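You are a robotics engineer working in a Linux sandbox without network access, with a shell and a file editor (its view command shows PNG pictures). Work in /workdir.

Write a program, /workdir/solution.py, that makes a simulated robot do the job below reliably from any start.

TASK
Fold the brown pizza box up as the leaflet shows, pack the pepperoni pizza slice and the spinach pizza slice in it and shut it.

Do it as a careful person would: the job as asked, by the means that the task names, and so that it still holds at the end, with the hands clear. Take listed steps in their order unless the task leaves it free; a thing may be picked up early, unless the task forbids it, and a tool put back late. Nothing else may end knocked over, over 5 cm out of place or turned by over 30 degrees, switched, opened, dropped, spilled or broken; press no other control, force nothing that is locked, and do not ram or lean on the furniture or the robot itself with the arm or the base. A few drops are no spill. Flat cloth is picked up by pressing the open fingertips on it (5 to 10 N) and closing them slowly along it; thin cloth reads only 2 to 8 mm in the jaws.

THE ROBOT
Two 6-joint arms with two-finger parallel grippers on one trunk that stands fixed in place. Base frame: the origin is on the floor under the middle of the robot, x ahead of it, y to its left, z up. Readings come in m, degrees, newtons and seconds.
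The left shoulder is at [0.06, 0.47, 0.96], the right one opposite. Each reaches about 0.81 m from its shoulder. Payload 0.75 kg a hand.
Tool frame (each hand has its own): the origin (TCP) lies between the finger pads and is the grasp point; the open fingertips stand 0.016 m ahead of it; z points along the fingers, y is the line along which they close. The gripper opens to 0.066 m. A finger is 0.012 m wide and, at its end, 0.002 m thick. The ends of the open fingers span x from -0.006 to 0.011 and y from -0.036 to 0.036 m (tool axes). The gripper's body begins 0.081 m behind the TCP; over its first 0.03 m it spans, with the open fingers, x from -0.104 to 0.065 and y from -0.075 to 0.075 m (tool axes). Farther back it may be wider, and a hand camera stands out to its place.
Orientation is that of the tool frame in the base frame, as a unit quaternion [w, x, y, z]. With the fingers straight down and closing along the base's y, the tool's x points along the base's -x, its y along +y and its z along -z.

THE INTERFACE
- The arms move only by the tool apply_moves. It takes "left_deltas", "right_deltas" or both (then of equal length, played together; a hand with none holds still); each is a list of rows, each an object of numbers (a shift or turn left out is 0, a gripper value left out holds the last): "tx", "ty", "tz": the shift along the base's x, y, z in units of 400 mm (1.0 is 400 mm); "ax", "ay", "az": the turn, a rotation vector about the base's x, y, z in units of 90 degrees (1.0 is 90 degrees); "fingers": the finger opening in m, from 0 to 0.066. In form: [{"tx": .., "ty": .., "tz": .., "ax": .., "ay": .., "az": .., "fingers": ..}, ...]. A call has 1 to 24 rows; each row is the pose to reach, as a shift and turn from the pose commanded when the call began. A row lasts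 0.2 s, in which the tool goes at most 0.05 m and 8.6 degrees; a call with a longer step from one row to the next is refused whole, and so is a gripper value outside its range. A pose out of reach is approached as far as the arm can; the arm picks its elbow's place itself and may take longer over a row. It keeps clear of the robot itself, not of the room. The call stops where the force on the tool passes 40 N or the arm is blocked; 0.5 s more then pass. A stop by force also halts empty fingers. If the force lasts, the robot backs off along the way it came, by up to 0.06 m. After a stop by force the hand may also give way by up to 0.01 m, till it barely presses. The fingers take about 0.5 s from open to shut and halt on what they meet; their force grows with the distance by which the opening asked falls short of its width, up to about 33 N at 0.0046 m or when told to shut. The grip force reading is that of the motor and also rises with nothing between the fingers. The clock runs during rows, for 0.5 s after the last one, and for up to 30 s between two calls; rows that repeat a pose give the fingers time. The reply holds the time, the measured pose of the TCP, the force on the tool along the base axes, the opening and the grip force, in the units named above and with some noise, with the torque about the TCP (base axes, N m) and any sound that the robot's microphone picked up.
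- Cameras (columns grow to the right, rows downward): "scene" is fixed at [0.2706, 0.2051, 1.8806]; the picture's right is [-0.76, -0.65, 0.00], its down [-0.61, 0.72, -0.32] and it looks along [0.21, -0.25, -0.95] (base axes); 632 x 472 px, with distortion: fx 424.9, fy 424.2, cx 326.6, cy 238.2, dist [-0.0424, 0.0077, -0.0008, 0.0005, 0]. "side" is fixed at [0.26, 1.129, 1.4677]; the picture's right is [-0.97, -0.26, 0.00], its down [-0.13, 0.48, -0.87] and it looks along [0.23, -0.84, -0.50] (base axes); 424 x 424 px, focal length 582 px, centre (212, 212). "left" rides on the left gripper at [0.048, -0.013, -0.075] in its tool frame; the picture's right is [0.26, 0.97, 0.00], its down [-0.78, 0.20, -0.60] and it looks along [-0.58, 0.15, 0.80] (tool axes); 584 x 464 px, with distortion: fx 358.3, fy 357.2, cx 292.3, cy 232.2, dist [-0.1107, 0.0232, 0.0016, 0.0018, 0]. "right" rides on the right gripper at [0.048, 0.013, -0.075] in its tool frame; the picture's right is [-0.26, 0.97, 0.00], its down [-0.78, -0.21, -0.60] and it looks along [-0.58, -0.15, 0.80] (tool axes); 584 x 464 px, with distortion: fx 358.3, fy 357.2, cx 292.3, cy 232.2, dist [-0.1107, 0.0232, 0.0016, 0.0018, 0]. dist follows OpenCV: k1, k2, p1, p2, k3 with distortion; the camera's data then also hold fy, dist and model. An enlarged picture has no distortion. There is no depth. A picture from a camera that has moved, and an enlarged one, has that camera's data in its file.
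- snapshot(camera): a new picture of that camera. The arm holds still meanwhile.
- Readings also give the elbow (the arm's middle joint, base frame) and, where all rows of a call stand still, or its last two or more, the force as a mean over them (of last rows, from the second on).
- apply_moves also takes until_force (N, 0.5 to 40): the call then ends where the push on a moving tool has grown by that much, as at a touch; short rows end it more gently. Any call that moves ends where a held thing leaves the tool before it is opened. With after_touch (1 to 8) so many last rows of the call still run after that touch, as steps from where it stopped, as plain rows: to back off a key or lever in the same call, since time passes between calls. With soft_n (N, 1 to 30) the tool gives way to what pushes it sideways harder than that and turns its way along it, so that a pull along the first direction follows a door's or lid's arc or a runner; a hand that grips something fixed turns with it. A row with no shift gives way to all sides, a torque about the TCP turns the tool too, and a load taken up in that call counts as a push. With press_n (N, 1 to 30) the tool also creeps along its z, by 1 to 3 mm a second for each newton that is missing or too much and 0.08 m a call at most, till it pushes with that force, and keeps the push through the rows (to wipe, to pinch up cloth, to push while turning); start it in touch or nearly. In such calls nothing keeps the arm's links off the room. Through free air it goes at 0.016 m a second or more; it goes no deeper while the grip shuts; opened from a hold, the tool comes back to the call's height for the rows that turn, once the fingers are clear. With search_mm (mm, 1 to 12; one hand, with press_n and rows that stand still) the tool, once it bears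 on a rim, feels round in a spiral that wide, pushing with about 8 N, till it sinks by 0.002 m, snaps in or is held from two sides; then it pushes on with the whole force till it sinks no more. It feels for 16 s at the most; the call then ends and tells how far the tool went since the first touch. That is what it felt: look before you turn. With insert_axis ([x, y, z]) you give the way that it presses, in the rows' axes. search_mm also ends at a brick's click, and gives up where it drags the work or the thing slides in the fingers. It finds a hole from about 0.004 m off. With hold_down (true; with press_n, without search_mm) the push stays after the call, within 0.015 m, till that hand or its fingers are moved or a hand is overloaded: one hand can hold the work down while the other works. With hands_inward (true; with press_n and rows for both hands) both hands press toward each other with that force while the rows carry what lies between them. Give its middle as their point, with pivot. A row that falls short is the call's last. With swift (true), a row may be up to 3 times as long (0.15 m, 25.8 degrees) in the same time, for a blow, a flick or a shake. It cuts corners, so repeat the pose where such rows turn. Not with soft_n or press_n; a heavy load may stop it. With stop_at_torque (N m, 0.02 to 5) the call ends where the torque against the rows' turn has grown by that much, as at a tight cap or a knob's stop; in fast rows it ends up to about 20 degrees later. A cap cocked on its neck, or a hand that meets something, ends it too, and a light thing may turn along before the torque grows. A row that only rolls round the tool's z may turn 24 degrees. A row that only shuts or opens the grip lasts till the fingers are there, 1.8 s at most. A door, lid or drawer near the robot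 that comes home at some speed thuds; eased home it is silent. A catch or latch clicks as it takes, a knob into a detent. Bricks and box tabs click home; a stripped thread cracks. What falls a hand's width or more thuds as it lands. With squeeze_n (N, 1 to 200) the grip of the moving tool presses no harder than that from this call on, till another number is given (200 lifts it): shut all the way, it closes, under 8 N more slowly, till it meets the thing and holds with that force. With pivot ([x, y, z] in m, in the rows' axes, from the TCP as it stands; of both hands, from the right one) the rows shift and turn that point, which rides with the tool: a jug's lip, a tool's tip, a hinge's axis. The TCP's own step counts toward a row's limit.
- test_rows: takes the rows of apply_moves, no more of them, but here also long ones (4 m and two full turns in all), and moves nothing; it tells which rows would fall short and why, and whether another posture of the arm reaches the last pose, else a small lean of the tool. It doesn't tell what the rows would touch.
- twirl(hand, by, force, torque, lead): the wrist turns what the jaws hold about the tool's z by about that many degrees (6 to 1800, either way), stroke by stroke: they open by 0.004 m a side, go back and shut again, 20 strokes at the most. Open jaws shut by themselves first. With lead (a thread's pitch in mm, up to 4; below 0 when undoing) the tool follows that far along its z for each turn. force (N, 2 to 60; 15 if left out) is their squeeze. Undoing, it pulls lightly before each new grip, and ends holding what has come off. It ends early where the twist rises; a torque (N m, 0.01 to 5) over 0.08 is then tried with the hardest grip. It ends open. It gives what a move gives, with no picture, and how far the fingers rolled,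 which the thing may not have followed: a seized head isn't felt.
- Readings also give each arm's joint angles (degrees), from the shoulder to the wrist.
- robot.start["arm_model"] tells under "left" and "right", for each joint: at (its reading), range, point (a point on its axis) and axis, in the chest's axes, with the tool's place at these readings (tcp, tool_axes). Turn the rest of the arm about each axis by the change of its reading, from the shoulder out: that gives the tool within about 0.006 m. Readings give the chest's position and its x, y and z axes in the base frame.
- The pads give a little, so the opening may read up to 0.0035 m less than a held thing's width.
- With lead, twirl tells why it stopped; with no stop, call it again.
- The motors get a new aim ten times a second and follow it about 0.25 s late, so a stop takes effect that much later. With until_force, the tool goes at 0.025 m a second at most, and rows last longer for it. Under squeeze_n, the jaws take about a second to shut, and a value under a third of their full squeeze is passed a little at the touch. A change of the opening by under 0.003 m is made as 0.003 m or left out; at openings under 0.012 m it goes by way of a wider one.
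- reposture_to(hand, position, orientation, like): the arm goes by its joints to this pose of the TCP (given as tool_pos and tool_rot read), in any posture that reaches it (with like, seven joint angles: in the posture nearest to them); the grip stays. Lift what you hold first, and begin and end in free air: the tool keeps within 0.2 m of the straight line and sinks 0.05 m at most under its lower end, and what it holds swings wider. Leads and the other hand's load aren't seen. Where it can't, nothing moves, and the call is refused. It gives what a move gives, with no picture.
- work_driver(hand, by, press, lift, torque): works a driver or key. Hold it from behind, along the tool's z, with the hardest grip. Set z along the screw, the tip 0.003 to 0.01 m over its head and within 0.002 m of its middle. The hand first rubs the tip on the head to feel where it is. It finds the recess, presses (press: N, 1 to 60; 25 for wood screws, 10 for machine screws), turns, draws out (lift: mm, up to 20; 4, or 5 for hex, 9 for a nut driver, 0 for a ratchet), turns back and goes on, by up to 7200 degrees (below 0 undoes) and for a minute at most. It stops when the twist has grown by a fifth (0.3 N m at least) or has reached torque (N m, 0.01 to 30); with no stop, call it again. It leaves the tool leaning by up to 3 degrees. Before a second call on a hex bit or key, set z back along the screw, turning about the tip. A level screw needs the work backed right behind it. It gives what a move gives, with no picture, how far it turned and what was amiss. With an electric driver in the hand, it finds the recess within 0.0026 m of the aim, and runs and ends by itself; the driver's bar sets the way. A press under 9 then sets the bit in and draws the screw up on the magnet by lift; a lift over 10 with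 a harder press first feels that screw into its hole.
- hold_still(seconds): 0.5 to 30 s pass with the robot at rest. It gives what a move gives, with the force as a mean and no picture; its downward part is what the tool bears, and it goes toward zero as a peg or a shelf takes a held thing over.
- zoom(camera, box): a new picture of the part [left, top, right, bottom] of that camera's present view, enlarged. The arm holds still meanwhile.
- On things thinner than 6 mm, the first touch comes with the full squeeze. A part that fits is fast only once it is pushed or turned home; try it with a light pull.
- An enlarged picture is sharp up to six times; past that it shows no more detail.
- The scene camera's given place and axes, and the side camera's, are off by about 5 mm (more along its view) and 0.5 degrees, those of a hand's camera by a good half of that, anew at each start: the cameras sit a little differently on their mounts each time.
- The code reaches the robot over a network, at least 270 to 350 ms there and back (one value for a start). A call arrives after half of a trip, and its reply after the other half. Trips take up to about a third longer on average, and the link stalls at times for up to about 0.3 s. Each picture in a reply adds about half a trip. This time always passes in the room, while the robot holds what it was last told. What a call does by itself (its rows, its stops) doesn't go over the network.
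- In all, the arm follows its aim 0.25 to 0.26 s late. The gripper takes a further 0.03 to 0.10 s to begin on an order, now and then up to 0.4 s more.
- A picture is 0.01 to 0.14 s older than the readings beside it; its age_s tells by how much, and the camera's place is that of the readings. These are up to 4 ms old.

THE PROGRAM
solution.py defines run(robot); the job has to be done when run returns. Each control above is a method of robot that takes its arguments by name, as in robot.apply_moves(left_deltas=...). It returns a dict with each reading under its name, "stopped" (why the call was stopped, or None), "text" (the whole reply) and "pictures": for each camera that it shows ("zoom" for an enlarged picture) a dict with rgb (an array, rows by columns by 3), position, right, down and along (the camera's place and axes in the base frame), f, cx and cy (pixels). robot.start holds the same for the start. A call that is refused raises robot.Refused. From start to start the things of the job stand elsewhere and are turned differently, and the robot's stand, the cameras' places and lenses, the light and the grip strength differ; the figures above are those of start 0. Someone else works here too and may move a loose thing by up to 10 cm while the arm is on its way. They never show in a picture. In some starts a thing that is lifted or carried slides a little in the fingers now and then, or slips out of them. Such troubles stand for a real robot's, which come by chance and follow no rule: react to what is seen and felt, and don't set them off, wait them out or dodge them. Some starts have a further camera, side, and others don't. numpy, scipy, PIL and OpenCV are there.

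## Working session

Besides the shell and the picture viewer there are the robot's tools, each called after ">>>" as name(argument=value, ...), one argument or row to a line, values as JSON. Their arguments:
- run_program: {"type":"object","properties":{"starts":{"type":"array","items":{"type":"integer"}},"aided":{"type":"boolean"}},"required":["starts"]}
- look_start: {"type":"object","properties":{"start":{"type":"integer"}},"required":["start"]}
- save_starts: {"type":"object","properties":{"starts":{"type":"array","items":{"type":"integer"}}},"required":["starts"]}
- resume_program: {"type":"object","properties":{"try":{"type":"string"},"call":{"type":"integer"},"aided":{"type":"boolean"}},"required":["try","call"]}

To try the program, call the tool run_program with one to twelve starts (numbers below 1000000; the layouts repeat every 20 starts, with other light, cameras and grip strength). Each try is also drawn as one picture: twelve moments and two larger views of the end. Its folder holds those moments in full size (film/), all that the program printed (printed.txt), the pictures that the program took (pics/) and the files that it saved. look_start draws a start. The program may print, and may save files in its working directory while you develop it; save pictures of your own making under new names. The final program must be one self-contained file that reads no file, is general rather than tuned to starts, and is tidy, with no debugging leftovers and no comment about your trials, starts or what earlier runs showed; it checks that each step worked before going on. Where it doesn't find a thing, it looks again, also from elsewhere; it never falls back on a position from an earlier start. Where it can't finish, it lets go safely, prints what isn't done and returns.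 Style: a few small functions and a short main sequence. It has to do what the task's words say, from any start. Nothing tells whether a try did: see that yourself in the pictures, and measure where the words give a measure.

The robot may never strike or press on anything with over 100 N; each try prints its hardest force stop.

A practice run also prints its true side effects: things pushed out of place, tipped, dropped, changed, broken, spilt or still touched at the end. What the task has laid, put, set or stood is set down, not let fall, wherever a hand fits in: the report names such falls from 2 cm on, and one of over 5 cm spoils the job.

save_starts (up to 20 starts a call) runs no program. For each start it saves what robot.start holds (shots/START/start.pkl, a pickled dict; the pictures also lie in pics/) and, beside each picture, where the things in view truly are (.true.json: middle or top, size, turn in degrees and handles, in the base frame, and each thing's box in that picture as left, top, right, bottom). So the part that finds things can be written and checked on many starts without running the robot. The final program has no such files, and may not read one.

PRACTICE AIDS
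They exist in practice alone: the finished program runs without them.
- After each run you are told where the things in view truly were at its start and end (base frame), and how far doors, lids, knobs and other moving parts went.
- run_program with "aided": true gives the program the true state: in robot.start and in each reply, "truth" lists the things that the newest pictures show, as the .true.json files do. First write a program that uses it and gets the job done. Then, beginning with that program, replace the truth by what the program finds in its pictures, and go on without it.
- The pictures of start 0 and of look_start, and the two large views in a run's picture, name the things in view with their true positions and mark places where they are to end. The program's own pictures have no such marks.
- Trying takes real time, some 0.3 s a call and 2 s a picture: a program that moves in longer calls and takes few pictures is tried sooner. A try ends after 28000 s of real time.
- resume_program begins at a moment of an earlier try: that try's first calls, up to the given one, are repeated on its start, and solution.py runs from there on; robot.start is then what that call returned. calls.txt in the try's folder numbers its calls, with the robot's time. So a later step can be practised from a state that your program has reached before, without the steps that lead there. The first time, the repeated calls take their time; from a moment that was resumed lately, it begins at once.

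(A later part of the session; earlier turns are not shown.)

```bash
cd /workdir && cat src/c_sight.py src/d_job.py
```

```text
# ---------------------------------------------------------------- seeing

class View:
    """A picture without distortion, with the place of its camera."""

    def __init__(self, picture):
        self.R = Rotation.from_matrix(np.c_[picture['right'], picture['down'], picture['along']]).as_matrix()
        self.p, self.size = vec(*picture['position']), vec(*picture['rgb'].shape[1::-1])
        self.K = vec([picture['f'], 0, picture['cx'] - .5], [0, picture.get('fy', picture['f']), picture['cy'] - .5], [0, 0, 1])
        rgb = np.ascontiguousarray(picture['rgb'])
        if picture.get('dist') is not None:
            rgb = cv2.undistort(rgb, self.K, vec(*picture['dist']))
        self.rgb = np.moveaxis(gaussian_filter(rgb + 8., (.7, .7, 0)), 2, 0)
        r, g, b = self.rgb
        self.green = np.log(g * g / (r * b))
        black = (self.rgb.max(0) < .4 * np.percentile(r, 90)) & (self.green < .17) & (r < 1.25 * b)
        self.robot = cv2.morphologyEx(black.astype('u1'), cv2.MORPH_OPEN, np.ones((5, 5)))

    def project(self, points):
        ahead = (points - self.p) @ self.R
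        return ahead[..., :2] / np.maximum(ahead[..., 2:], .001) * np.diag(self.K)[:2] + self.K[:2, 2]

    def scale(self, points):
        """Pixels to a millimetre."""
        return self.K[0, 0] / 1000 / np.linalg.norm(points - self.p, axis=-1)

    def ground(self, pixel, height):
        ray = self.R @ np.linalg.solve(self.K, np.r_[pixel, 1])
        return self.p + ray * (height - self.p[2]) / ray[2]


def sample(image, pixels, outside=0.):
    return map_coordinates(image, [pixels[..., 1], pixels[..., 0]], output=float, order=1, cval=outside)


def outline(view, thing, gap=.004):
    """Points on a thing's silhouette, as weights on its corners, and the way out of it in the picture."""
    solids = thing.solids()
    corners, ends = np.vstack(solids), np.cumsum([len(solid) for solid in solids])
    pixels, mask, weights, normals = view.project(corners), np.zeros_like(view.robot), [], []
    for own in np.split(np.arange(len(corners)), ends[:-1]):
        hull = own[cv2.convexHull(pixels[own].astype('f4'), returnPoints=False)[:, 0]]
        cv2.fillConvexPoly(mask, np.round(pixels[hull] * 16).astype('i4'), 1, shift=4)
        for a, b in zip(hull, np.roll(hull, -1)):
            n = int(np.linalg.norm(corners[b] - corners[a]) / gap)
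            share, along = (np.arange(n) + .5) / max(n, 1), pixels[b] - pixels[a]
            weights.append(np.zeros((n, len(corners))))
            weights[-1][:, a], weights[-1][:, b] = 1 - share, share
            normals += [vec(along[1], -along[0]) / np.linalg.norm(along)] * n
    weights, normals = np.vstack(weights), vec(*normals)
    points = weights @ corners
    beyond = view.project(points) + normals * (1.5 + vec([0], [2], [4]) * view.scale(points))[..., None]
    free = (sample(mask, beyond, 1).max(0) < .5) & ((points - view.p) @ view.R[:, 2] > .05)
    return weights[free], normals[free]


def edges(view, thing, reach):
    """Seeks the thing's edges within some mm of its outline: weights, normals, pixels and the share that was found."""
    weights, normals = outline(view, thing)
    points = weights @ np.vstack(thing.solids())
    offsets = np.linspace(-1, 1, 41)
    ways = normals * (reach * view.scale(points) + 1)[:, None]
    lines = view.project(points)[:, None] + offsets[:, None] * ways[:, None]
    tint, half = thing.tint(*view.rgb), 1.5 * normals[:, None]
    fall = sample(tint, lines - half) - sample(tint, lines + half)
    hidden = np.maximum(sample(view.robot, lines - 2 * half, 1), sample(view.robot, lines + 2 * half, 1)) > 0
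    peak = (fall >= np.roll(fall, 1, 1)) & (fall >= np.roll(fall, -1, 1)) & (abs(offsets) < 1) & ~hidden
    score = np.minimum(fall, .4 + fall / 4) * peak * (1 - offsets ** 2 / 2)
    found, seen = score.max(1) > .07, ~hidden[:, 20]
    pixels = lines[np.arange(len(lines)), score.argmax(1)]
    return weights[found], normals[found], pixels[found], (found & seen).sum() / (seen.sum() + 5)


def misses(view, solids, found):
    """By how many mm the edges that were found lie off those of the solids."""
    weights, normals, pixels, _ = found
    points = weights @ np.vstack(solids)
    return ((view.project(points) - pixels) * normals).sum(1) / view.scale(points)


def middle_of(thing):
    corners = np.vstack(thing.solids())
    return (corners.min(0) + corners.max(0)) / 2


def search(view, thing, reach, turns):
    """Shifts the thing by up to reach, and turns it, to where its outline fits the picture best."""
    middle = middle_of(thing)
    cell = max(1., (3 if isinstance(thing, Box) else 1) * view.scale(middle))
    n = int(reach * 1000 * view.scale(middle) / cell)
    shrink = lambda image: cv2.resize(image, None, fx=1 / cell, fy=1 / cell, interpolation=cv2.INTER_AREA)
    slope = np.dstack(np.gradient(gaussian_filter(shrink(thing.tint(*view.rgb)), 1))[::-1])
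    slope *= (cv2.dilate(shrink(view.robot), np.ones((3, 3))) == 0)[..., None] / (.05 + np.linalg.norm(slope, axis=2, keepdims=True))
    slope, best = np.pad(slope, ((n + 2, n + 2), (n + 2, n + 2), (0, 0))), (-np.inf, thing)
    for angle in turns:
        x, y, _ = middle + turn_z(angle) @ (thing.point() - middle)
        turned = thing.at(x, y, thing.yaw + angle)
        weights, normals = outline(view, turned, .008)
        cells = (view.project(weights @ np.vstack(turned.solids())) / cell).astype(int) + 1
        fit = np.zeros((2 * n + 1, 2 * n + 1))
        for (u, v), normal in zip(cells + 1, normals):
            fit -= slope[v:v + 2 * n + 1, u:u + 2 * n + 1] @ normal
        if fit.max() > best[0]:
            shift = (vec(*np.unravel_index(fit.argmax(), fit.shape))[::-1] - n) * cell
            dx, dy, _ = view.ground(view.project(middle) + shift, middle[2]) - middle
            best = fit.max(), turned.at(x + dx, y + dy, turned.yaw)
    return best[1]


def refine(view, thing, reaches=(8, 5, 3, 2)):
    """Fits the thing's place, a raised lid's swing and, from close by, its height; also gives the share of its outline that fits."""
    def varied(v):
        return replace(thing, x=thing.x + v[0] / 1000, y=thing.y + v[1] / 1000, z=thing.z + close * v[2] / 1000,
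                       yaw=thing.yaw + v[3], swing=thing.swing and thing.swing + v[4])

    v, close = np.zeros(5), np.linalg.norm(view.p - thing.point()) < .4
    for reach in reaches:
        found = edges(view, varied(v), reach)
        v = least_squares(lambda v: np.r_[misses(view, varied(v).solids(), found), v / 20], v,
                          bounds=(v - 2 * reach, v + 2 * reach), loss='cauchy', f_scale=reach / 4).x
    return varied(v), found[3]


def locate(view, thing, reach, turns):
    """The best of the fits from where the thing should be and from where a search puts it, with the lid swung any way."""
    starts = [thing, search(view, thing, reach, turns)]
    if thing.swing:
        starts += [max((replace(start, swing=swing) for swing in range(3, 183, 3)), key=lambda box: edges(view, box, 4)[3])
                   for start in starts]
    return max((refine(view, start) for start in starts), key=lambda fit: fit[1] - abs(fit[0].swing - thing.swing) / 2000)


def mounted(arm, view):
    """Ties a hand's picture to the arm's joint angles."""
    p, R, _ = arm.chain(arm.joints)
    view.mount = arm.joints, R.T @ (view.p - p), R.T @ view.R
    place_camera(arm, view)
    return view


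def place_camera(arm, view):
    """Puts a hand's picture where the arm's flaws, as far as they are known, say that it was taken."""
    joints, offset, axes = view.mount
    p, R, _ = arm.true(joints)
    view.p, view.R = p + R @ (offset + arm.flaws[11:14] / 1000), R @ turn(arm.flaws[14:]) @ axes


def fit_flaws(arm, sights, reach):
    """Fits the arm's flaws to its pictures of the box; each sight is a picture, the box, and the box as it shows."""
    matches = [(view, box.solids(), edges(view, shown, reach)) for view, box, shown in sights]

    def errors(flaws):
        arm.flaws = flaws
        for view, _, _ in matches:
            place_camera(arm, view)
        miss = np.concatenate([misses(*match) for match in matches]) / (reach / 4)
        return np.r_[np.arcsinh(miss) / 3, flaws / FLAWS]

    errors(least_squares(errors, arm.flaws, x_scale=FLAWS).x)
    return [found[3] for _, _, found in matches]


def fit_scene_camera(view, box):
    """Corrects the camera's height and slant till the blank has its true size and shape; gives the blank's place."""
    p, R, v = view.p, view.R, np.zeros(9)

    def varied(v):
        view.p, view.R = p + v[:3] / 1000, turn(v[3:6]) @ R
        return box.at(box.x + v[6] / 1000, box.y + v[7] / 1000, box.yaw + v[8])

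    def errors(v):
        miss = misses(view, varied(v).solids(), found) / (reach / 4)
        return np.r_[np.arcsinh(miss) / 3, v / [4, 4, 8, .3, .3, .3, 100, 100, 10]]

    for reach in (8, 5, 3, 2):
        found = edges(view, varied(v), reach)
        v = least_squares(errors, v).x
    return varied(v)


def near_edge(view):
    """Where the green of the table begins, ahead of the robot."""
    xs, ys = np.arange(.25, .5, .001), np.arange(-.4, .55, .005)
    rises = [gaussian_filter(sample(view.green, view.project(vec(*[[(x + slope * (y - .15), y, TABLE) for y in ys] for x in xs]))).mean(1),
                             2, order=1) for slope in np.linspace(-.02, .02, 9)]
    return xs[np.max(rises, 0).argmax()]


class Job:
    """What the robot knows of the work, and how it looks at it."""

    def __init__(self, robot):
        self.body = Body(robot)
        self.left, self.right = self.body.hands
        self.scene = self.scene_turn = self.view = self.box = self.edge = None

    def overhead(self, point, size):
        """An enlarged picture of the scene camera, which shows this many metres round a point."""
        whole = self.scene.size
        half = whole * min(500 * size * self.scene.scale(point) / whole[1], .5)
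        middle = np.clip(self.scene.project(point), half, whole - half)
        reply = self.body.ask('zoom', camera='scene', box=np.r_[middle - half, middle + half].astype(int).tolist())
        view = View(reply['pictures']['zoom'])
        view.p, view.R = self.scene.p, self.scene_turn @ view.R
        return view

    def look(self):
        """Finds where the box is now; if need be, from afar and turned any way."""
        self.park()
        for size, reach, turns, enough in ((.66, .04, range(-8, 9, 4), .65), (.9, .15, range(-36, 37, 4), .6),
                                           (1.2, .3, np.arange(-270, 90, 4) - self.box.yaw, .45)):
            self.view = self.overhead(middle_of(self.box), size)
            box, share = locate(self.view, self.box, reach, turns); seen(self, 'look', box, share, ['swing'] if box.swing else [])
            if share > enough:
                self.box = box
                return box
        raise Failed('the box is not to be seen')

    def check(self, folds):
        """Makes sure that new folds have stayed: the box as it was must not fit the picture better."""
        before, self.box = self.box.folds, self.box.bent(folds)
        was = replace(self.look(), folds=before); print('      check', round(refine(self.view, was)[1] - refine(self.view, self.box)[1], 3))
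        if refine(self.view, was)[1] > refine(self.view, self.box)[1] + .02:
            self.box = was
            raise Failed(f'the {next(iter(folds))} has not stayed folded')

    def check_lid(self, swing):
        self.box = self.box.swung(swing)
        if self.look().swing < swing - 15:
            raise Failed('the lid has sprung back')

    def confirm(self):
        """Makes sure, with a hand close by, that the box still lies where it was seen."""
        box, share = refine(self.overhead(middle_of(self.box), .66), self.box); seen(self, 'confirm', box, share, ())
        if share < .4 or box.off(self.box) > .007:
            raise Failed('the box has been moved')

    def park(self):
        """Takes the hands out of the view, but for one that holds the box down."""
        for hand in self.body.hands:
            if not hand.aim.push.any():
                hand.park()

    def through(self, hand):
        """A picture of a hand's camera."""
        return mounted(hand, View(self.body.ask('snapshot', camera=hand.name)['pictures'][hand.name]))


def vantages(job, hand, count):
    """Poses of many kinds from which the hand's camera sees a good part of the blank's outline."""
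    random, view, corners = np.random.default_rng(0), job.through(hand), np.vstack(job.box.solids())
    _, offset, axes = view.mount
    for _ in range(20000):
        place, attitude = np.split(random.uniform((.25, -.25, TABLE + .1, 0, 35, 0), (.6, .5, TABLE + .22, 360, 90, 360)), 2)
        pose = Pose(place, slanted(*attitude), OPEN)
        view.p, view.R, body = pose.p + pose.R @ offset, pose.R @ axes, pose.p + HULL @ pose.R.T
        u, v = view.project(corners).T / view.size[:, None]
        seen = (abs(u - .5) < .43) & (abs(v - .4) < .33) & (view.scale(corners) > .85)
        if count and seen.mean() > .35 and body[:, 2].min() > TABLE + .09 and body[:, 0].max() < .66 and hand.posture([pose])[0] > .9:
            count -= 1
            yield pose


def calibrate(job, hand):
    """Learns how far the arm's readings are off, from its camera's pictures of the flat blank."""
    box, views, hand.flaws = job.look(), [], 0 * FLAWS
    hand.restart(hand.aim.fingers)
    for pose in vantages(job, hand, 10):
        hand.begin([[[pose]]])
        hand.move(pose, wait=.4)
        views.append(job.through(hand))
    hand.park()
    job.confirm()
    sights = []
    for view in sorted(views, key=lambda view: view.R[2, 2]):
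        place_camera(hand, view)
        shown = refine(view, search(view, box, .06, range(-9, 10, 3)), reaches=(16, 12))[0] if len(sights) < 2 else box
        fit_flaws(hand, sights + [(view, box, shown)], 12)
        sights.append((view, box, box))
        for reach in (8, 4):
            fit_flaws(hand, sights, reach)
    shares = fit_flaws(hand, sights, 2)
    hand.restart(hand.aim.fingers); mark(job, f'{hand.name} {hand.flaws.round(1)} {vec(*shares).round(2)}')
    if np.median(shares) < .5:
        raise Failed(f'the pictures of the {hand.name} hand do not agree')


def survey(job):
    """Finds the blank, brings the scene camera and both arms to agree on it, and finds the table's near edge."""
    job.park()
    job.scene, job.scene_turn = View(job.body.robot.start['pictures']['scene']), np.eye(3)
    whole = job.overhead(vec(.5, 0, TABLE), 2)
    box = search(whole, Box(.5, .1, 0), .35, range(-60, 61, 4))
    view = job.overhead(middle_of(box), .66)
    given = view.R
    job.box = fit_scene_camera(view, locate(view, box, .04, range(-8, 9, 4))[0])
    job.scene.p, job.scene_turn = view.p, view.R @ given.T
    for hand in job.body.hands:
        attempt(job, calibrate, hand)
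    shift = np.r_[(job.left.flaws + job.right.flaws)[6:8] / 2, 0]
    job.scene.p, job.box = job.scene.p - shift / 1000, job.box.at(*(job.box.point() - shift / 1000)[:2], job.box.yaw)
    for hand in job.body.hands:
        hand.flaws[6:9] -= shift
        hand.restart(hand.aim.fingers)
    whole.p, whole.R = job.scene.p, job.scene_turn @ whole.R
    job.edge = near_edge(whole)
```

```bash
cd /workdir && cat src/e_fold.py
```

```text
# ---------------------------------------------------------------- holding and moving the card

def press(job, hand, point, bearing, steep, rolls, opening, force):
    """Holds the card down with the fingertips."""
    downs = [tips_at(job.box.point(*point), job.box.facing(bearing, steep, roll), opening) for roll in rolls]
    above, [down] = hand.begin([[[down.away(.07), down.away(.015)], [down]] for down in downs])
    hand.move(above)
    job.confirm()
    hand.move([down, down.but(push=-force * UP)], step=.008)


def hold_base(job):
    press(job, job.left, (0, -55, CARD), 90, 72, [180], .045, 9)


def hold_ridge(job):
    press(job, job.right, (-15, 93, 51), -90, 60, [180], .06, 12)


def take(job, hand, ways, squeeze, aside=0):
    """Takes card between the fingers at the start of one of the ways, and gives that way."""
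    def reach(grip):
        down = Pose(grip.p + aside, grip.R, .056)
        return [down.away(back=.06), down, grip]

    (near, *down), *way = hand.begin([[reach(way[0][0]), *way] for way in ways])
    hand.move(near)
    job.confirm()
    hand.move(down, step=.02)
    hand.pinch(squeeze)
    return way


def drag(job, to):
    """Slides the flat blank by its base and its lid with the shut fingers, which slip by a quarter of their way."""
    def way(Y, R):
        X = np.clip(1000 * (job.edge + .12 - job.box.point(0, Y)[0]), -10, 40)
        start, end = job.box.point(X, Y, CARD), to.point(X, Y, CARD)
        down, on = (tips_at(start + share * (end - start), R, 0.) for share in (-1 / 6, 7 / 6))
        return [down.away(.07), down.away(.015)], [down, down.but(push=-8 * UP)], [on.but(push=-8 * UP)]

    slants = (90, 0), (75, 0), (60, 0), (50, 0), (90, 180), (75, 180)
    ways = {hand: hand.begin([way(Y, slanted(bearing, *slant)) for slant in slants])
            for hand, Y, bearing in ((job.left, 60, 0), (job.right, -260, 65))}
    above, down, along = ({hand: way[stage] for hand, way in ways.items()} for stage in range(3))
    job.body.move(above)
    job.confirm()
    job.body.move(down, step=.008)
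    job.body.move(along, step=.01, wait=.4)
    job.body.move({hand: [hand.aim.away(), hand.aim.away(.08)] for hand in ways})
    job.box = to


def slide(job, hand, wall, xy, along, places):
    """Slides the box through some places by a wall that stands up."""
    stops = [(job.box, job.box.angle(wall))] + [(place, 92) for place in places]
    [path] = take(job, hand, [[[place.hold(wall, angle, xy, along, flip) for place, angle in stops]] for flip in FLIPS], 24)
    hand.move(path, step=.02, degrees=5, wait=.2)
    hand.release(.04)
    job.box = places[-1]


def turning(job, to):
    """The blank's places on its way round; its middle keeps near the table's edge, and so off the other things."""
    start, end = job.box.point(0, -85), to.point(0, -85)
    for share in np.linspace(0, 1, 15):
        yaw, middle = job.box.yaw + share * (to.yaw - job.box.yaw), start + share * (end - start)
        middle[0] += (job.edge + .03 - middle[0]) * min(1, 4 * share, 4 - 4 * share)
        yield job.box.at(*(middle + turn_z(yaw) @ vec(0, .085, 0))[:2], yaw)


def bring(job, x, y, yaw, slack=.012):
    """Slides the box to a place, x from the table's edge, by a wall if one is up yet."""
    for _ in range(6):
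        box = job.look()
        to = box.at(job.edge + x, y, yaw)
        if abs(box.x - to.x) < slack and abs(box.y - y) < .015 and abs(box.yaw - yaw) < 4:
            return
        if box.angle('front wall') > 80:
            slide(job, job.right, 'front wall', (0, 126), (0, -1), [to])
        elif box.angle('left side') > 60:
            slide(job, job.left, 'left side', (108, -20), (-1, 0), [to])
        elif box.angle('right side') > 60:
            slide(job, job.left, 'right side', (-108, -50), (1, 0), list(turning(job, to)) if abs(box.yaw - yaw) > 45 else [to])
        else:
            drag(job, to)
    raise Failed('the box does not slide to its place')


# ---------------------------------------------------------------- folding

SCOOP = [(0, 75, -70, 9, 66), (0, 75, -20, 9, 66), (0, 72, 4, 9, 66), (0, 65, 15, 9, 66), (0, 57, 24, 9, 66)]


def scoop(box, panel, edge, along, flip, stages):
    """The lower finger past a panel's edge; a stage is the fold, the fingers' slant, and their depth, gap and opening in mm."""
    return [tips_at(box.bent({panel: angle}).on(panel, *edge) + R @ vec(0, -flip * gap, depth) / 1000, R, opening / 1000, -flip)
            for angle, steep, depth, gap, opening in stages for R in [box.hold(panel, steep, edge, along, flip).R]]


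def fold_side(job, side):
    """Scoops up a side that overhangs the table, then takes it higher up and bends it well over, so that it stays up."""
    place, Y = ((.088, .236, 0), -25) if side == 'right' else ((.088, .19, -182), -25)
    bring(job, *place, slack=.006)
    box, hand, k, panel = job.box, job.left, SIDES[side], f'{side} side'

    def way(flip, slant):
        under = scoop(box, panel, (k * 139.6, Y), (-k, 0), flip, SCOOP + [(0, 45, 42, 8, 66)] + [
            (angle, 45, 42, 2, opening) for angle, opening in ((0, 46), (8, 36), (16, 26), (26, 15))])
        deep = [box.hold(panel, angle, (k * 97.5, Y), (-k, 0), flip).but(fingers=0) for angle in (*range(45, 116, 10), 90, 65)]
        high = [box.hold(panel, angle, (k * 116, Y), (-k, k * slant), flip) for angle in (65, 80, 95, 115, 135, 148)]
        return under[:2], under[2:6], under[6:] + deep[:1], deep, high, high[:0:-1]

    above, under, closing, deep, over, back = hand.begin([way(flip, slant) for flip in FLIPS for slant in (0, .12)])
    hand.move(above)
    job.confirm()
    hand.move(under, step=.012)
    hand.move(closing, step=.004, squeeze=24)
    hand.pinch(24); mark(job, 'scooped')
    hand.move(deep, degrees=5)
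    hand.grip(.016, wait=.4)
    hand.move(over[0], step=.01, wait=.2)
    hand.pinch(200)
    hand.bend(over, degrees=5); mark(job, 'bent')
    hand.move(back, degrees=5)
    hand.release(.04)
    job.check({panel: 82})


def fold_ear(job, side, end):
    """Twists an ear well in, so that it springs back to square."""
    k, j, panel = SIDES[side], 1 if end == 'front' else -1, f'{side} {end} ear'
    bring(job, .04, .226, -180)
    press(job, job.right, (-70 if side == 'left' else 15, 185, CARD), -90, 50, (90, -90), 0., 5)
    box = job.box.bent({f'{side} side': 88})

    def way(flip):
        over = [box.hold(panel, angle, (k * 118, j * 130), (-k, 0), flip) for angle in np.linspace(box.angle(panel), 168, 16)]
        return over, over[:7:-1]

    over, back = take(job, job.left, [way(flip) for flip in FLIPS], 24, aside=turn_z(box.yaw) @ vec(k * .011, 0, 0))
    job.left.bend(over, degrees=7.5); mark(job, 'bent')
    job.left.move(back)
    job.left.release(.02)
    job.right.lift()
    job.check({panel: 92})


def crease_front(job):
    """Scoops up the front wall by the overhanging corner, and creases the wall top over its edge."""
    bring(job, .05, .077, -188)
    hold_base(job)
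    box, hand = job.box, job.right

    def way(flip):
        def under(X, *stages):
            return scoop(box, 'front wall', (X, 197), (0, -1), flip, stages)

        def corner(wall, top, opening=.013):
            R = box.hold('front wall', wall + 10 + .95 * top, (0, 0), (-top / 650, -1), flip).R
            return tips_at(box.bent({'front wall': wall}).on('front wall', 10, 139, CARD / 2), R, opening, flip)

        rising = under(55, *[(angle, 55, depth, 2, 66) for angle, depth in ((0, 30), (10, 34), (20, 40), (32, 44))]) + \
            under(30, (45, 60, 46, 2, 66)) + under(10, (60, 72, 50, 2, 66)) + [corner(78, 0, .02), corner(89, 0)]
        return (under(55, *SCOOP[:2]), under(55, *SCOOP[2:], (0, 55, 30, 8, 66)), rising, [corner(55, 0), corner(28, 10)],
                [corner(*stage) for stage in ((22, 30), (20, 50), (18, 72), (16, 92))], [corner(30, 70), corner(46, 48)])

    above, under, rising, lowering, creasing, back = hand.begin([way(flip) for flip in FLIPS])
    hand.move(above)
    hand.move(under, step=.012)
    hand.move(rising, step=.008, degrees=5, wait=SET); mark(job, 'risen')
    hand.move(lowering, step=.01, degrees=5)
    job.body.follow({hand: creasing}, 10)
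    hand.move(hand.aim, wait=SET); mark(job, 'creased')
    hand.move(back, degrees=5)
    hand.release(.02)
    job.left.lift()
    job.check({'front wall': 33, 'wall top': 44})


# The folds of the front wall, the wall top and the inner wall, the fingers' slant, and the backing finger's gap in mm.
ROLL = [(89, 62, 8, 68, 40), (89, 70, 14, 70, 30), (89, 80, 15, 72, 25), (89, 85, 20, 75, 20),
        (89, 87, 30, 78, 15), (89, 89, 38, 80, 10), (89, 91, 48, 83, 6), (89, 93, 57, 87, 2)]


def rolling_way(box, flip):
    """One finger raises the front wall and rolls the inner wall over, while the other comes to back the front wall."""
    def facing(steep):
        return box.facing(-90, steep, -90 * flip)

    def on_inner(wall, top, inner, steep, gap, Y=186):
        now, R = box.bent({'front wall': wall, 'wall top': top, 'inner wall': inner}), facing(steep)
        tip = now.on('inner wall', -5, Y, -CARD / 2)
        opening = (now.on('wall top', -5, 144.6) - tip) @ R[:, 1] * flip + (CARD / 2 + gap) / 1000
        return tips_at(tip, R, np.clip(opening, 0, OPEN), -flip)

    if box.angle('inner wall'):                # sprung back half rolled, it has to be raised by the backing finger
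        first, *rising = [tips_at(box.bent({'front wall': wall}).on('front wall', -5, 133, -CARD / 2), facing(60), OPEN, flip)
                          for wall in (30, 55, 70, 87)]
        rolling = [on_inner(*stage[:4], 2) for stage in ROLL[3:]]
    else:
        first = tips_at(box.point(-5, 182, 42), facing(65), OPEN, -flip)
        rising = [on_inner(*folds, 65, 70, Y) for *folds, Y in ((40, 42, 2, 165), (55, 44, 2, 165), (72, 48, 3, 170), (86, 54, 4, 178))]
        rolling = [on_inner(*stage) for stage in ROLL]
    return ([first.away(.08), first], rising, rolling,
            [tips_at(box.point(-5, 93, z), facing(steep), 0.) for z, steep in ((17, 93), (24, 73), (20, 90))])


def roll_front(job):
    """Rolls the inner wall over the ears, and rocks it between the fingers till it stands on the base."""
    bring(job, .05, .077, -188, slack=.02)
    hold_base(job)
    hand = job.right
    behind, rising, rolling, (straddling, rocked, astride) = hand.begin([rolling_way(job.box, flip) for flip in FLIPS])
    hand.move(behind)
    hand.move(rising, step=.005); mark(job, 'risen')
    job.box = job.box.bent({'front wall': 51, 'wall top': 57, 'inner wall': 34})
    job.body.follow({hand: rolling}, 14); mark(job, f'rolled {hand.aim.push.round(1)}')
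    for _ in range(6):
        hand.move(straddling.but(fingers=.026), step=.003)
        hand.grip(0, squeeze=200); mark(job, 'pinched')
        hand.move(rocked, degrees=2, wait=.8); mark(job, 'rocked')
        if hand.width < .016:
            hand.move(astride, degrees=3, wait=.4); mark(job, 'astride')
        if hand.width < .011:
            break
    else:
        raise Failed('the inner wall does not go down')
    with suppress(Failed):
        hand.move(astride.but(push=-17 * UP), squeeze=12, wait=1.2); mark(job, 'down')
    hand.move(hand.pose, wait=.4); mark(job, 'open')
    hand.release(.04)
    job.left.lift()
    job.check({'front wall': 90, 'wall top': 90, 'inner wall': 90, 'left side': 89, 'right side': 89})


def lock_front(job):
    """Presses the ridge of the front wall down, by its middle and by its inner edge, till the tabs are home in their slots."""
    for Y in (90, 85):
        job.look()
        press(job, job.right, (-10, Y, 53), -90, 90, (0, 180), .05, 17)
        job.right.move(job.right.aim, wait=1.2); mark(job, 'pressed')
        job.right.lift()
    if job.body.heard.count('click') < 2:
        raise Failed('the tabs have not clicked home')


def raise_back(job):
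    """Swings the back wall up, and the lid a little over, with a finger under the wing that overhangs the table."""
    bring(job, .05, .09, -180)
    hold_ridge(job)
    box, hand = job.box, job.left

    def way(flip):
        def under(total):
            steep = np.clip(total + 8, 55, 78)
            R, depth = box.facing(90, steep, -90 * flip), .03 * (total < steep)
            now = box.bent({'back wall': min(total, 89), 'lid': max(total - 89, 0)})
            return tips_at(now.on('lid', 109, -312 if depth else -283, -CARD / 2) + depth * R[:, 2], R, OPEN, flip)

        beside = under(0).but(p=under(0).p + turn_z(box.yaw) @ vec(0, -.015, -.003))
        return ([beside.away(back=.09), beside], [under(total) for total in range(0, 136, 15)],
                [under(total) for total in (115, 95, 75, 60)] + [under(60).away(back=.09)])

    beside, rising, back = hand.begin([way(flip) for flip in FLIPS])
    hand.move(beside, step=.02)
    hand.move(rising, step=.018, wait=SET); mark(job, 'up')
    hand.move(back, step=.025)
    job.left.free_air, job.right.free_air = TABLE + .26, TABLE + .19
    job.check_lid(59)


def crease(job, panel, xy, directions, over):
    """Takes a wing or the flap of the raised lid by its faces and bends it in."""
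    if not job.right.aim.push.any():
        bring(job, .05, .09, -180)
        hold_ridge(job)
    box = job.look()

    def way(along, flip):
        bending = [box.hold(panel, angle, xy, along, flip) for angle in np.linspace(box.angle(panel), over, 11)]
        return bending, bending[:5:-1]

    bending, back = take(job, job.left, [way(along, flip) for along in directions for flip in FLIPS], 200)
    job.left.bend(bending, step=.02); mark(job, 'bent')
    job.left.move(back, step=.02)
    job.left.release(.02)
    job.check({panel: .56 * over})


def crease_wing(job, side):
    k = SIDES[side]
    crease(job, f'{side} wing', (k * 107, -286), [(-k * .25, 1), (-k * .45, 1)], 115)


def crease_flap(job):
    crease(job, 'flap', (10, -339), [(-.3, 1), (-.5, 1), (-.7, 1)], 120)
    job.right.lift()
```

```bash
cd /workdir && cat src/f_shut.py src/g_main.py; cat dev/mk2.sh dev/full.py dev/S.sh dev/sub.py dev/r.sh
```

```text
# ---------------------------------------------------------------- packing and shutting

# Where the middle of a slice goes and how far it may reach, in mm from the middle of the base toward the front wall.
BERTHS = {'pepperoni': (-43, -10), 'spinach': (27, 92)}
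LOWERING = 120, 128, 136, 143, 149             # the swings at which the wings are led into the box


def topping(view, piece):
    """What lies on a slice, by its colours beside that of the cheese."""
    spots = vec(*[piece.point(x, y, SLICE[2] * 1000) for x in range(-38, 39, 2) for y in range(-16, 17, 2)])
    r, g, _ = (sample(channel, view.project(spots), 1) for channel in view.rgb)
    hue = np.log(g / r) - np.median(np.log(g / r)[r + g >= np.percentile(r + g, 75)])
    return 'spinach' if (hue > .12).mean() > .1 else 'pepperoni' if (hue < -.35).mean() > .15 else None


def find_slice(job, kind):
    """Seeks a slice in the box, then to the right of it, then on the rest of the table."""
    places = [(job.box.x, job.box.y, .07)] + [(job.edge + .2, y, .2) for y in (-.27, -.1, -.5, .2)]
    for x, y, reach in places:
        view = job.overhead(vec(x, y, TABLE), 2 * reach + .12)
        for _ in range(3):
            piece = search(view, Slice(x, y, 0, BOARD), reach, range(-90, 90, 5))
            piece, share = refine(view, piece, reaches=(4, 3, 2)); seen(job, topping(view, piece), piece, share, ())
            if share > .55 and topping(view, piece) == kind:
                round_it = vec(*[piece.point(x, y) for x in range(-50, 51, 10) for y in (-34, 34)])
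                on_table = np.median(sample(view.rgb[1] - view.rgb[0], view.project(round_it))) > 0
                return refine(view, replace(piece, z=TABLE))[0] if on_table else piece
            cv2.fillConvexPoly(view.robot, view.project(piece.solids()[0]).astype('i4'), 1)
    raise Failed(f'the {kind} slice is not to be seen')


def packed(box, piece, kind):
    """Whether all of a slice lies within the walls, and leaves room for the next."""
    X, Y, _ = 1000 * ((piece.solids()[0] - box.point()) @ turn_z(box.yaw)).T
    return abs(X).max() < 92 and Y.min() > -92 and Y.max() < BERTHS[kind][1]


def carry(hand, take, put):
    """Grips a slice lightly and takes it over the wall to its place; if it is held up on the way, it goes back."""
    def raised(pose):
        return pose.away(put.p[2] + .062 - pose.p[2])

    hand.move([take.away(.03), take], step=.015)
    if not .036 < hand.grip(0, squeeze=4, wait=1.6) < .058:
        raise Failed('the fingers missed the slice')
    try:
        hand.move([raised(take), raised(put), put], step=.015, stops=0)
    except Failed:
        hand.restart(0)
        if hand.grip(0, wait=1.6) > .036:
            hand.move([raised(hand.aim), raised(take), take], step=.015)
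        raise


def pack(job, kind):
    """Lays a slice across the box."""
    def astride(point, bearing, steep, roll):
        R = slanted(bearing, steep, roll)
        return tips_at(point - R[:, 2] * .005 / R[2, 2], R)

    def way(steep, roll):
        take = astride(piece.point(z=10), piece.yaw, steep, roll)
        put = astride(job.box.point(steep - 80, BERTHS[kind][0], 14), job.box.yaw + 180, steep, roll)
        return [Pose(take.p + take.R @ vec(.025, 0, -.085), take.R, OPEN)], [take, take.away(.06), put.away(.07), put]

    bring(job, .068, .005, -160)
    hand, piece = job.right, find_slice(job, kind)
    if packed(job.box, piece, kind):
        return
    above, (take, *_, put) = hand.begin([way(80, 180)] + [way(steep, 0) for steep in (80, 70, 62, 55, 48)])
    hand.move(above, wait=.2)
    near, share = locate(job.through(hand), piece, .03, range(-8, 9, 4)); seen(job, 'hand', near, share, ()); print('      z', round(near.z - piece.z, 4))
    if share < .4 or near.off(piece) > .025:
        raise Failed(f'the {kind} slice has been moved')
    Q = turn_z(near.yaw - piece.yaw)
    carry(hand, Pose(near.point() + Q @ (take.p - piece.point()), Q @ take.R), put); mark(job, 'put')
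    hand.grip(.062)
    hand.lift()
    if not packed(job.look(), find_slice(job, kind), kind):
        raise Failed(f'the {kind} slice is not in its place in the box')


def at_lid(box, total, point, pitch, lean, roll):
    """A point of the swung lid (mm: across, from its hinge, inward), and tool axes that are turned from its normal."""
    box, (X, along, depth) = box.swung(total), point
    return box.on('lid', X, -144.8 - along, depth), box.place('lid')[0] @ turn([-pitch, 0, 0]) @ turn([0, lean, 0]) @ turn_z(roll)


def far_way(box, flip):
    """Shut fingers swing the lid over, go round its far wing and press that in by its free edge."""
    def pose(total, X, depth):
        pitch, lean = np.clip(total - 40, 15, np.interp(total, (120, 157), (30, 45))) + 90 - total, np.interp(total, (60, 120), (0, 22))
        return tips_at(*at_lid(box, total, (X, 138, depth), pitch, lean, 90 - 90 * flip), 0.)

    under = pose(box.swing, -60, -25)
    return ([under.away(back=.06), under] + [pose(total, -60, -4) for total in np.linspace(box.swing, 120, 7)],
            [pose(120, X, depth) for X, depth in ((-60, -15), (-118, -5), (-116, 25), (-112, 49))],
            [pose(total, -89, 49) for total in LOWERING], [pose(LOWERING[-1], -104, 45)])


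def near_way(box, flip):
    """One finger holds the lid down all along, while the other presses in the near wing and then the flap."""
    def pose(total, X, along, depth=-4, pitch=52, roll=30, opening=OPEN):
        lean = -min(15, (90 - roll) / 2)
        return tips_at(*at_lid(box, total, (X, along, depth), pitch, lean, -roll - 90 * flip), opening, -flip)

    low, beside = LOWERING[-1], pose(120, 124, 105, -16)
    return ([beside.but(p=beside.p + turn_z(box.yaw) @ vec(0, .08, 0)), beside, pose(120, 60, 105, -16), pose(120, 60, 105)],
            [pose(total, 35, 105) for total in LOWERING], [pose(low, 56, 105)],
            [pose(low, 62, 168, -6), pose(157, 62, 168, -6), pose(157, 62, 168, -6, 37, 90), pose(157, 15, 168, -6, 37, 90)],
            [pose(total, 15, along, -4, 37, 90, .042) for total, along in ((157, 168), (157, 154), (157, 141), (163, 141), (169, 141), (173, 141))] +
            [pose(174, 15, 143, -3, 20, 90, .045), pose(177, 15, 150, -2, 5, 90, .055), pose(180, 15, 150, 0, 0, 90, .055)])


def tuck_wings(job, far, near):
    """Clasps the lid by its wings, as hard as it takes to fold them in, and lowers it so that they go inside the side walls."""
    left, right, across = job.left, job.right, turn_z(job.box.yaw)[:, 0]

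    def clasp(stages, force):
        downs = [2 * job.box.swung(total).place('lid')[0][:, 2] for total in LOWERING]
        job.body.move({left: [far[i].but(push=force * across) for i in stages],
                       right: [near[i].but(push=downs[i] - force * across) for i in stages]}, step=.005, wait=.4)
        return (right.pose.p - right.aim.p - left.pose.p + left.aim.p) @ across

    for force in (4, 5.5, 7, 8.5):
        if clasp([0], force) < .004:
            break
    for i in range(1, len(LOWERING)):
        clasp([i], force)


def shut(job):
    """Swings the lid over, tucks the wings and the flap in, and presses it home."""
    bring(job, .068, .037, -160, slack=.008)
    box, left, right = job.box, job.left, job.right
    hold_ridge(job)
    swing, round_wing, far, off_far = left.begin([far_way(box, flip) for flip in FLIPS])
    left.move(swing, step=.02, wait=.4); mark(job, 'swung')
    right.move([right.aim.away(), right.aim.away(.02, .06).but(fingers=0), right.aim.away(.02, .12).but(fingers=0)])
    astride, near, off_near, round_flap, home = right.begin([near_way(box, flip) for flip in FLIPS])
    right.move(astride, step=.015)
    left.move(round_wing, step=.015); mark(job, 'beside')
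    tuck_wings(job, far, near); mark(job, f'clasped {left.aim.push.round(1)}')
    job.body.move({left: off_far, right: off_near}, step=.004, degrees=3); mark(job, 'unclasped')
    left.release(0)
    [brace] = left.begin([[[tips_at(box.point(15, Y, z), box.facing(90, 50, roll), .06) for Y, z in ((-135, 90), (-125, 41), (-98, 41))]]
                          for roll in (0, 180)])
    left.move(brace, step=.015)
    right.move(round_flap, step=.01, degrees=4); mark(job, 'round')
    job.body.follow({left: brace[-1:] * len(home), right: home}, 10); mark(job, 'home')
    right.lift()
    left.release(.06)
    job.box = box.swung(180)
    job.check({'flap': 90, 'left wing': 90, 'right wing': 90})
    job.check_lid(180)


# ---------------------------------------------------------------- the job

def let_go(job):
    """Opens what is shut and takes the hands out of the way; one that holds the box down goes last."""
    for hand in sorted(job.body.hands, key=lambda hand: -hand.aim.push[2]):
        opening = OPEN if hand.aim.fingers < .04 else hand.aim.fingers
        hand.restart(opening)
        with suppress(Failed):
            if hand.aim.p[2] < TABLE + .25:
                hand.release(opening)
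        hand.restart(opening)
        with suppress(Failed):
            hand.move(hand.aloft(hand.aim))
    with suppress(Failed):
        job.park()


def attempt(job, step, *details):
    """Tries a step up to four times; after a miss the hands let go, and the step looks anew."""
    for tries_left in (3, 2, 1, 0):
        try:
            return step(job, *details)
        except Failed as failure:
            print(f'{step.__name__}: {failure}'); mark(job, 'MISS', 'scene')
            let_go(job)
            if not tries_left:
                raise


STEPS = [(survey,), (fold_side, 'right'), (fold_side, 'left'),
         *[(fold_ear, side, end) for side in SIDES for end in ('front', 'back')],
         (crease_front,), (roll_front,), (lock_front,), (raise_back,), (crease_wing, 'left'), (crease_wing, 'right'), (crease_flap,),
         (pack, 'pepperoni'), (pack, 'spinach'), (shut,)]


def run(robot):
    job = Job(robot)
    for done, step in enumerate(STEPS):
        try:
            attempt(job, *step)
        except Failed:
            print('Not done:', ', '.join(' '.join([step.__name__, *details]) for step, *details in STEPS[done:]))
            return
    print('The box is folded, packed and shut.')
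#!/bin/bash
# mk2.sh [-s RUN state] [exp.py] -> solution.py with the debug layer
cd /workdir; blob=""
if [ "$1" = "-s" ]; then f=$(ls runs/$2*/$3.pkl | head -1); blob=$(python3 -c "import base64,zlib;print('BLOB='+repr(base64.b64encode(zlib.compress(open('$f','rb').read())).decode()))"); shift 3; fi
( cat src/*.py dev/dbg2.py; echo "$blob"; for f in "$@"; do cat $f; done ) > solution.py; python3 -m py_compile solution.py
def run(robot): go(Job(robot))
#!/bin/bash
# S.sh RUN : trouble lines of all starts
cd /workdir; for d in runs/$1*; do echo "## $(basename $d) $(cat $d/printed.txt 2>/dev/null | tail -3 | cut -c1-200)"; [ -f $d/log.txt ] && awk '/^==/{s=$0} /^[a-z_]+: |FAILED|MISS|Traceback/||(/^STOP/&&!/held thing left/)||(/^STOP/&&s~/pack|side|ear|wing|flap/){if(s!=p)print s; p=s; print "   " substr($0,1,190)} /home:|end:/{print "   " substr($0,1,150)}' $d/log.txt; done
def sub(f,a,b,n=1):
    f='/workdir/'+(f if '/' in f else [x for x in ('src/a_arm.py','src/b_box.py','src/c_sight.py','src/d_job.py','src/e_fold.py','src/f_shut.py','src/g_main.py') if x[4]==f][0])
    s=open(f).read(); assert s.count(a)>=1,(f,a); s=s.replace(a,b) if n==0 else s.replace(a,b,n); open(f,'w').write(s)
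def between(f,a,b,new):
    f='/workdir/'+(f if '/' in f else [x for x in ('src/a_arm.py','src/b_box.py','src/c_sight.py','src/d_job.py','src/e_fold.py','src/f_shut.py','src/g_main.py') if x[4]==f][0])
    s=open(f).read(); i=s.index(a); j=s.index(b,i) if b else len(s); open(f,'w').write(s[:i]+new+s[j:])
#!/bin/bash
# r.sh RUN first last [extra files] : build a resume program from saved state s<first>
cd /workdir; run=$(basename $(ls -d runs/$1* | head -1)); a=$2; b=$3; shift 3
echo "def run(robot):
    job=restore(robot,BLOB); globals().get('_job',[]).append(job); go(job,$a,$b,restored=True)" > /tmp/res.py
dev/mk2.sh -s $run s$a "$@" /tmp/res.py; grep -h "SAVED s$a " runs/$run/log.txt; grep -c . runs/$run/calls.txt; tail -1 runs/$run/log.txt | cut -c1-10
```

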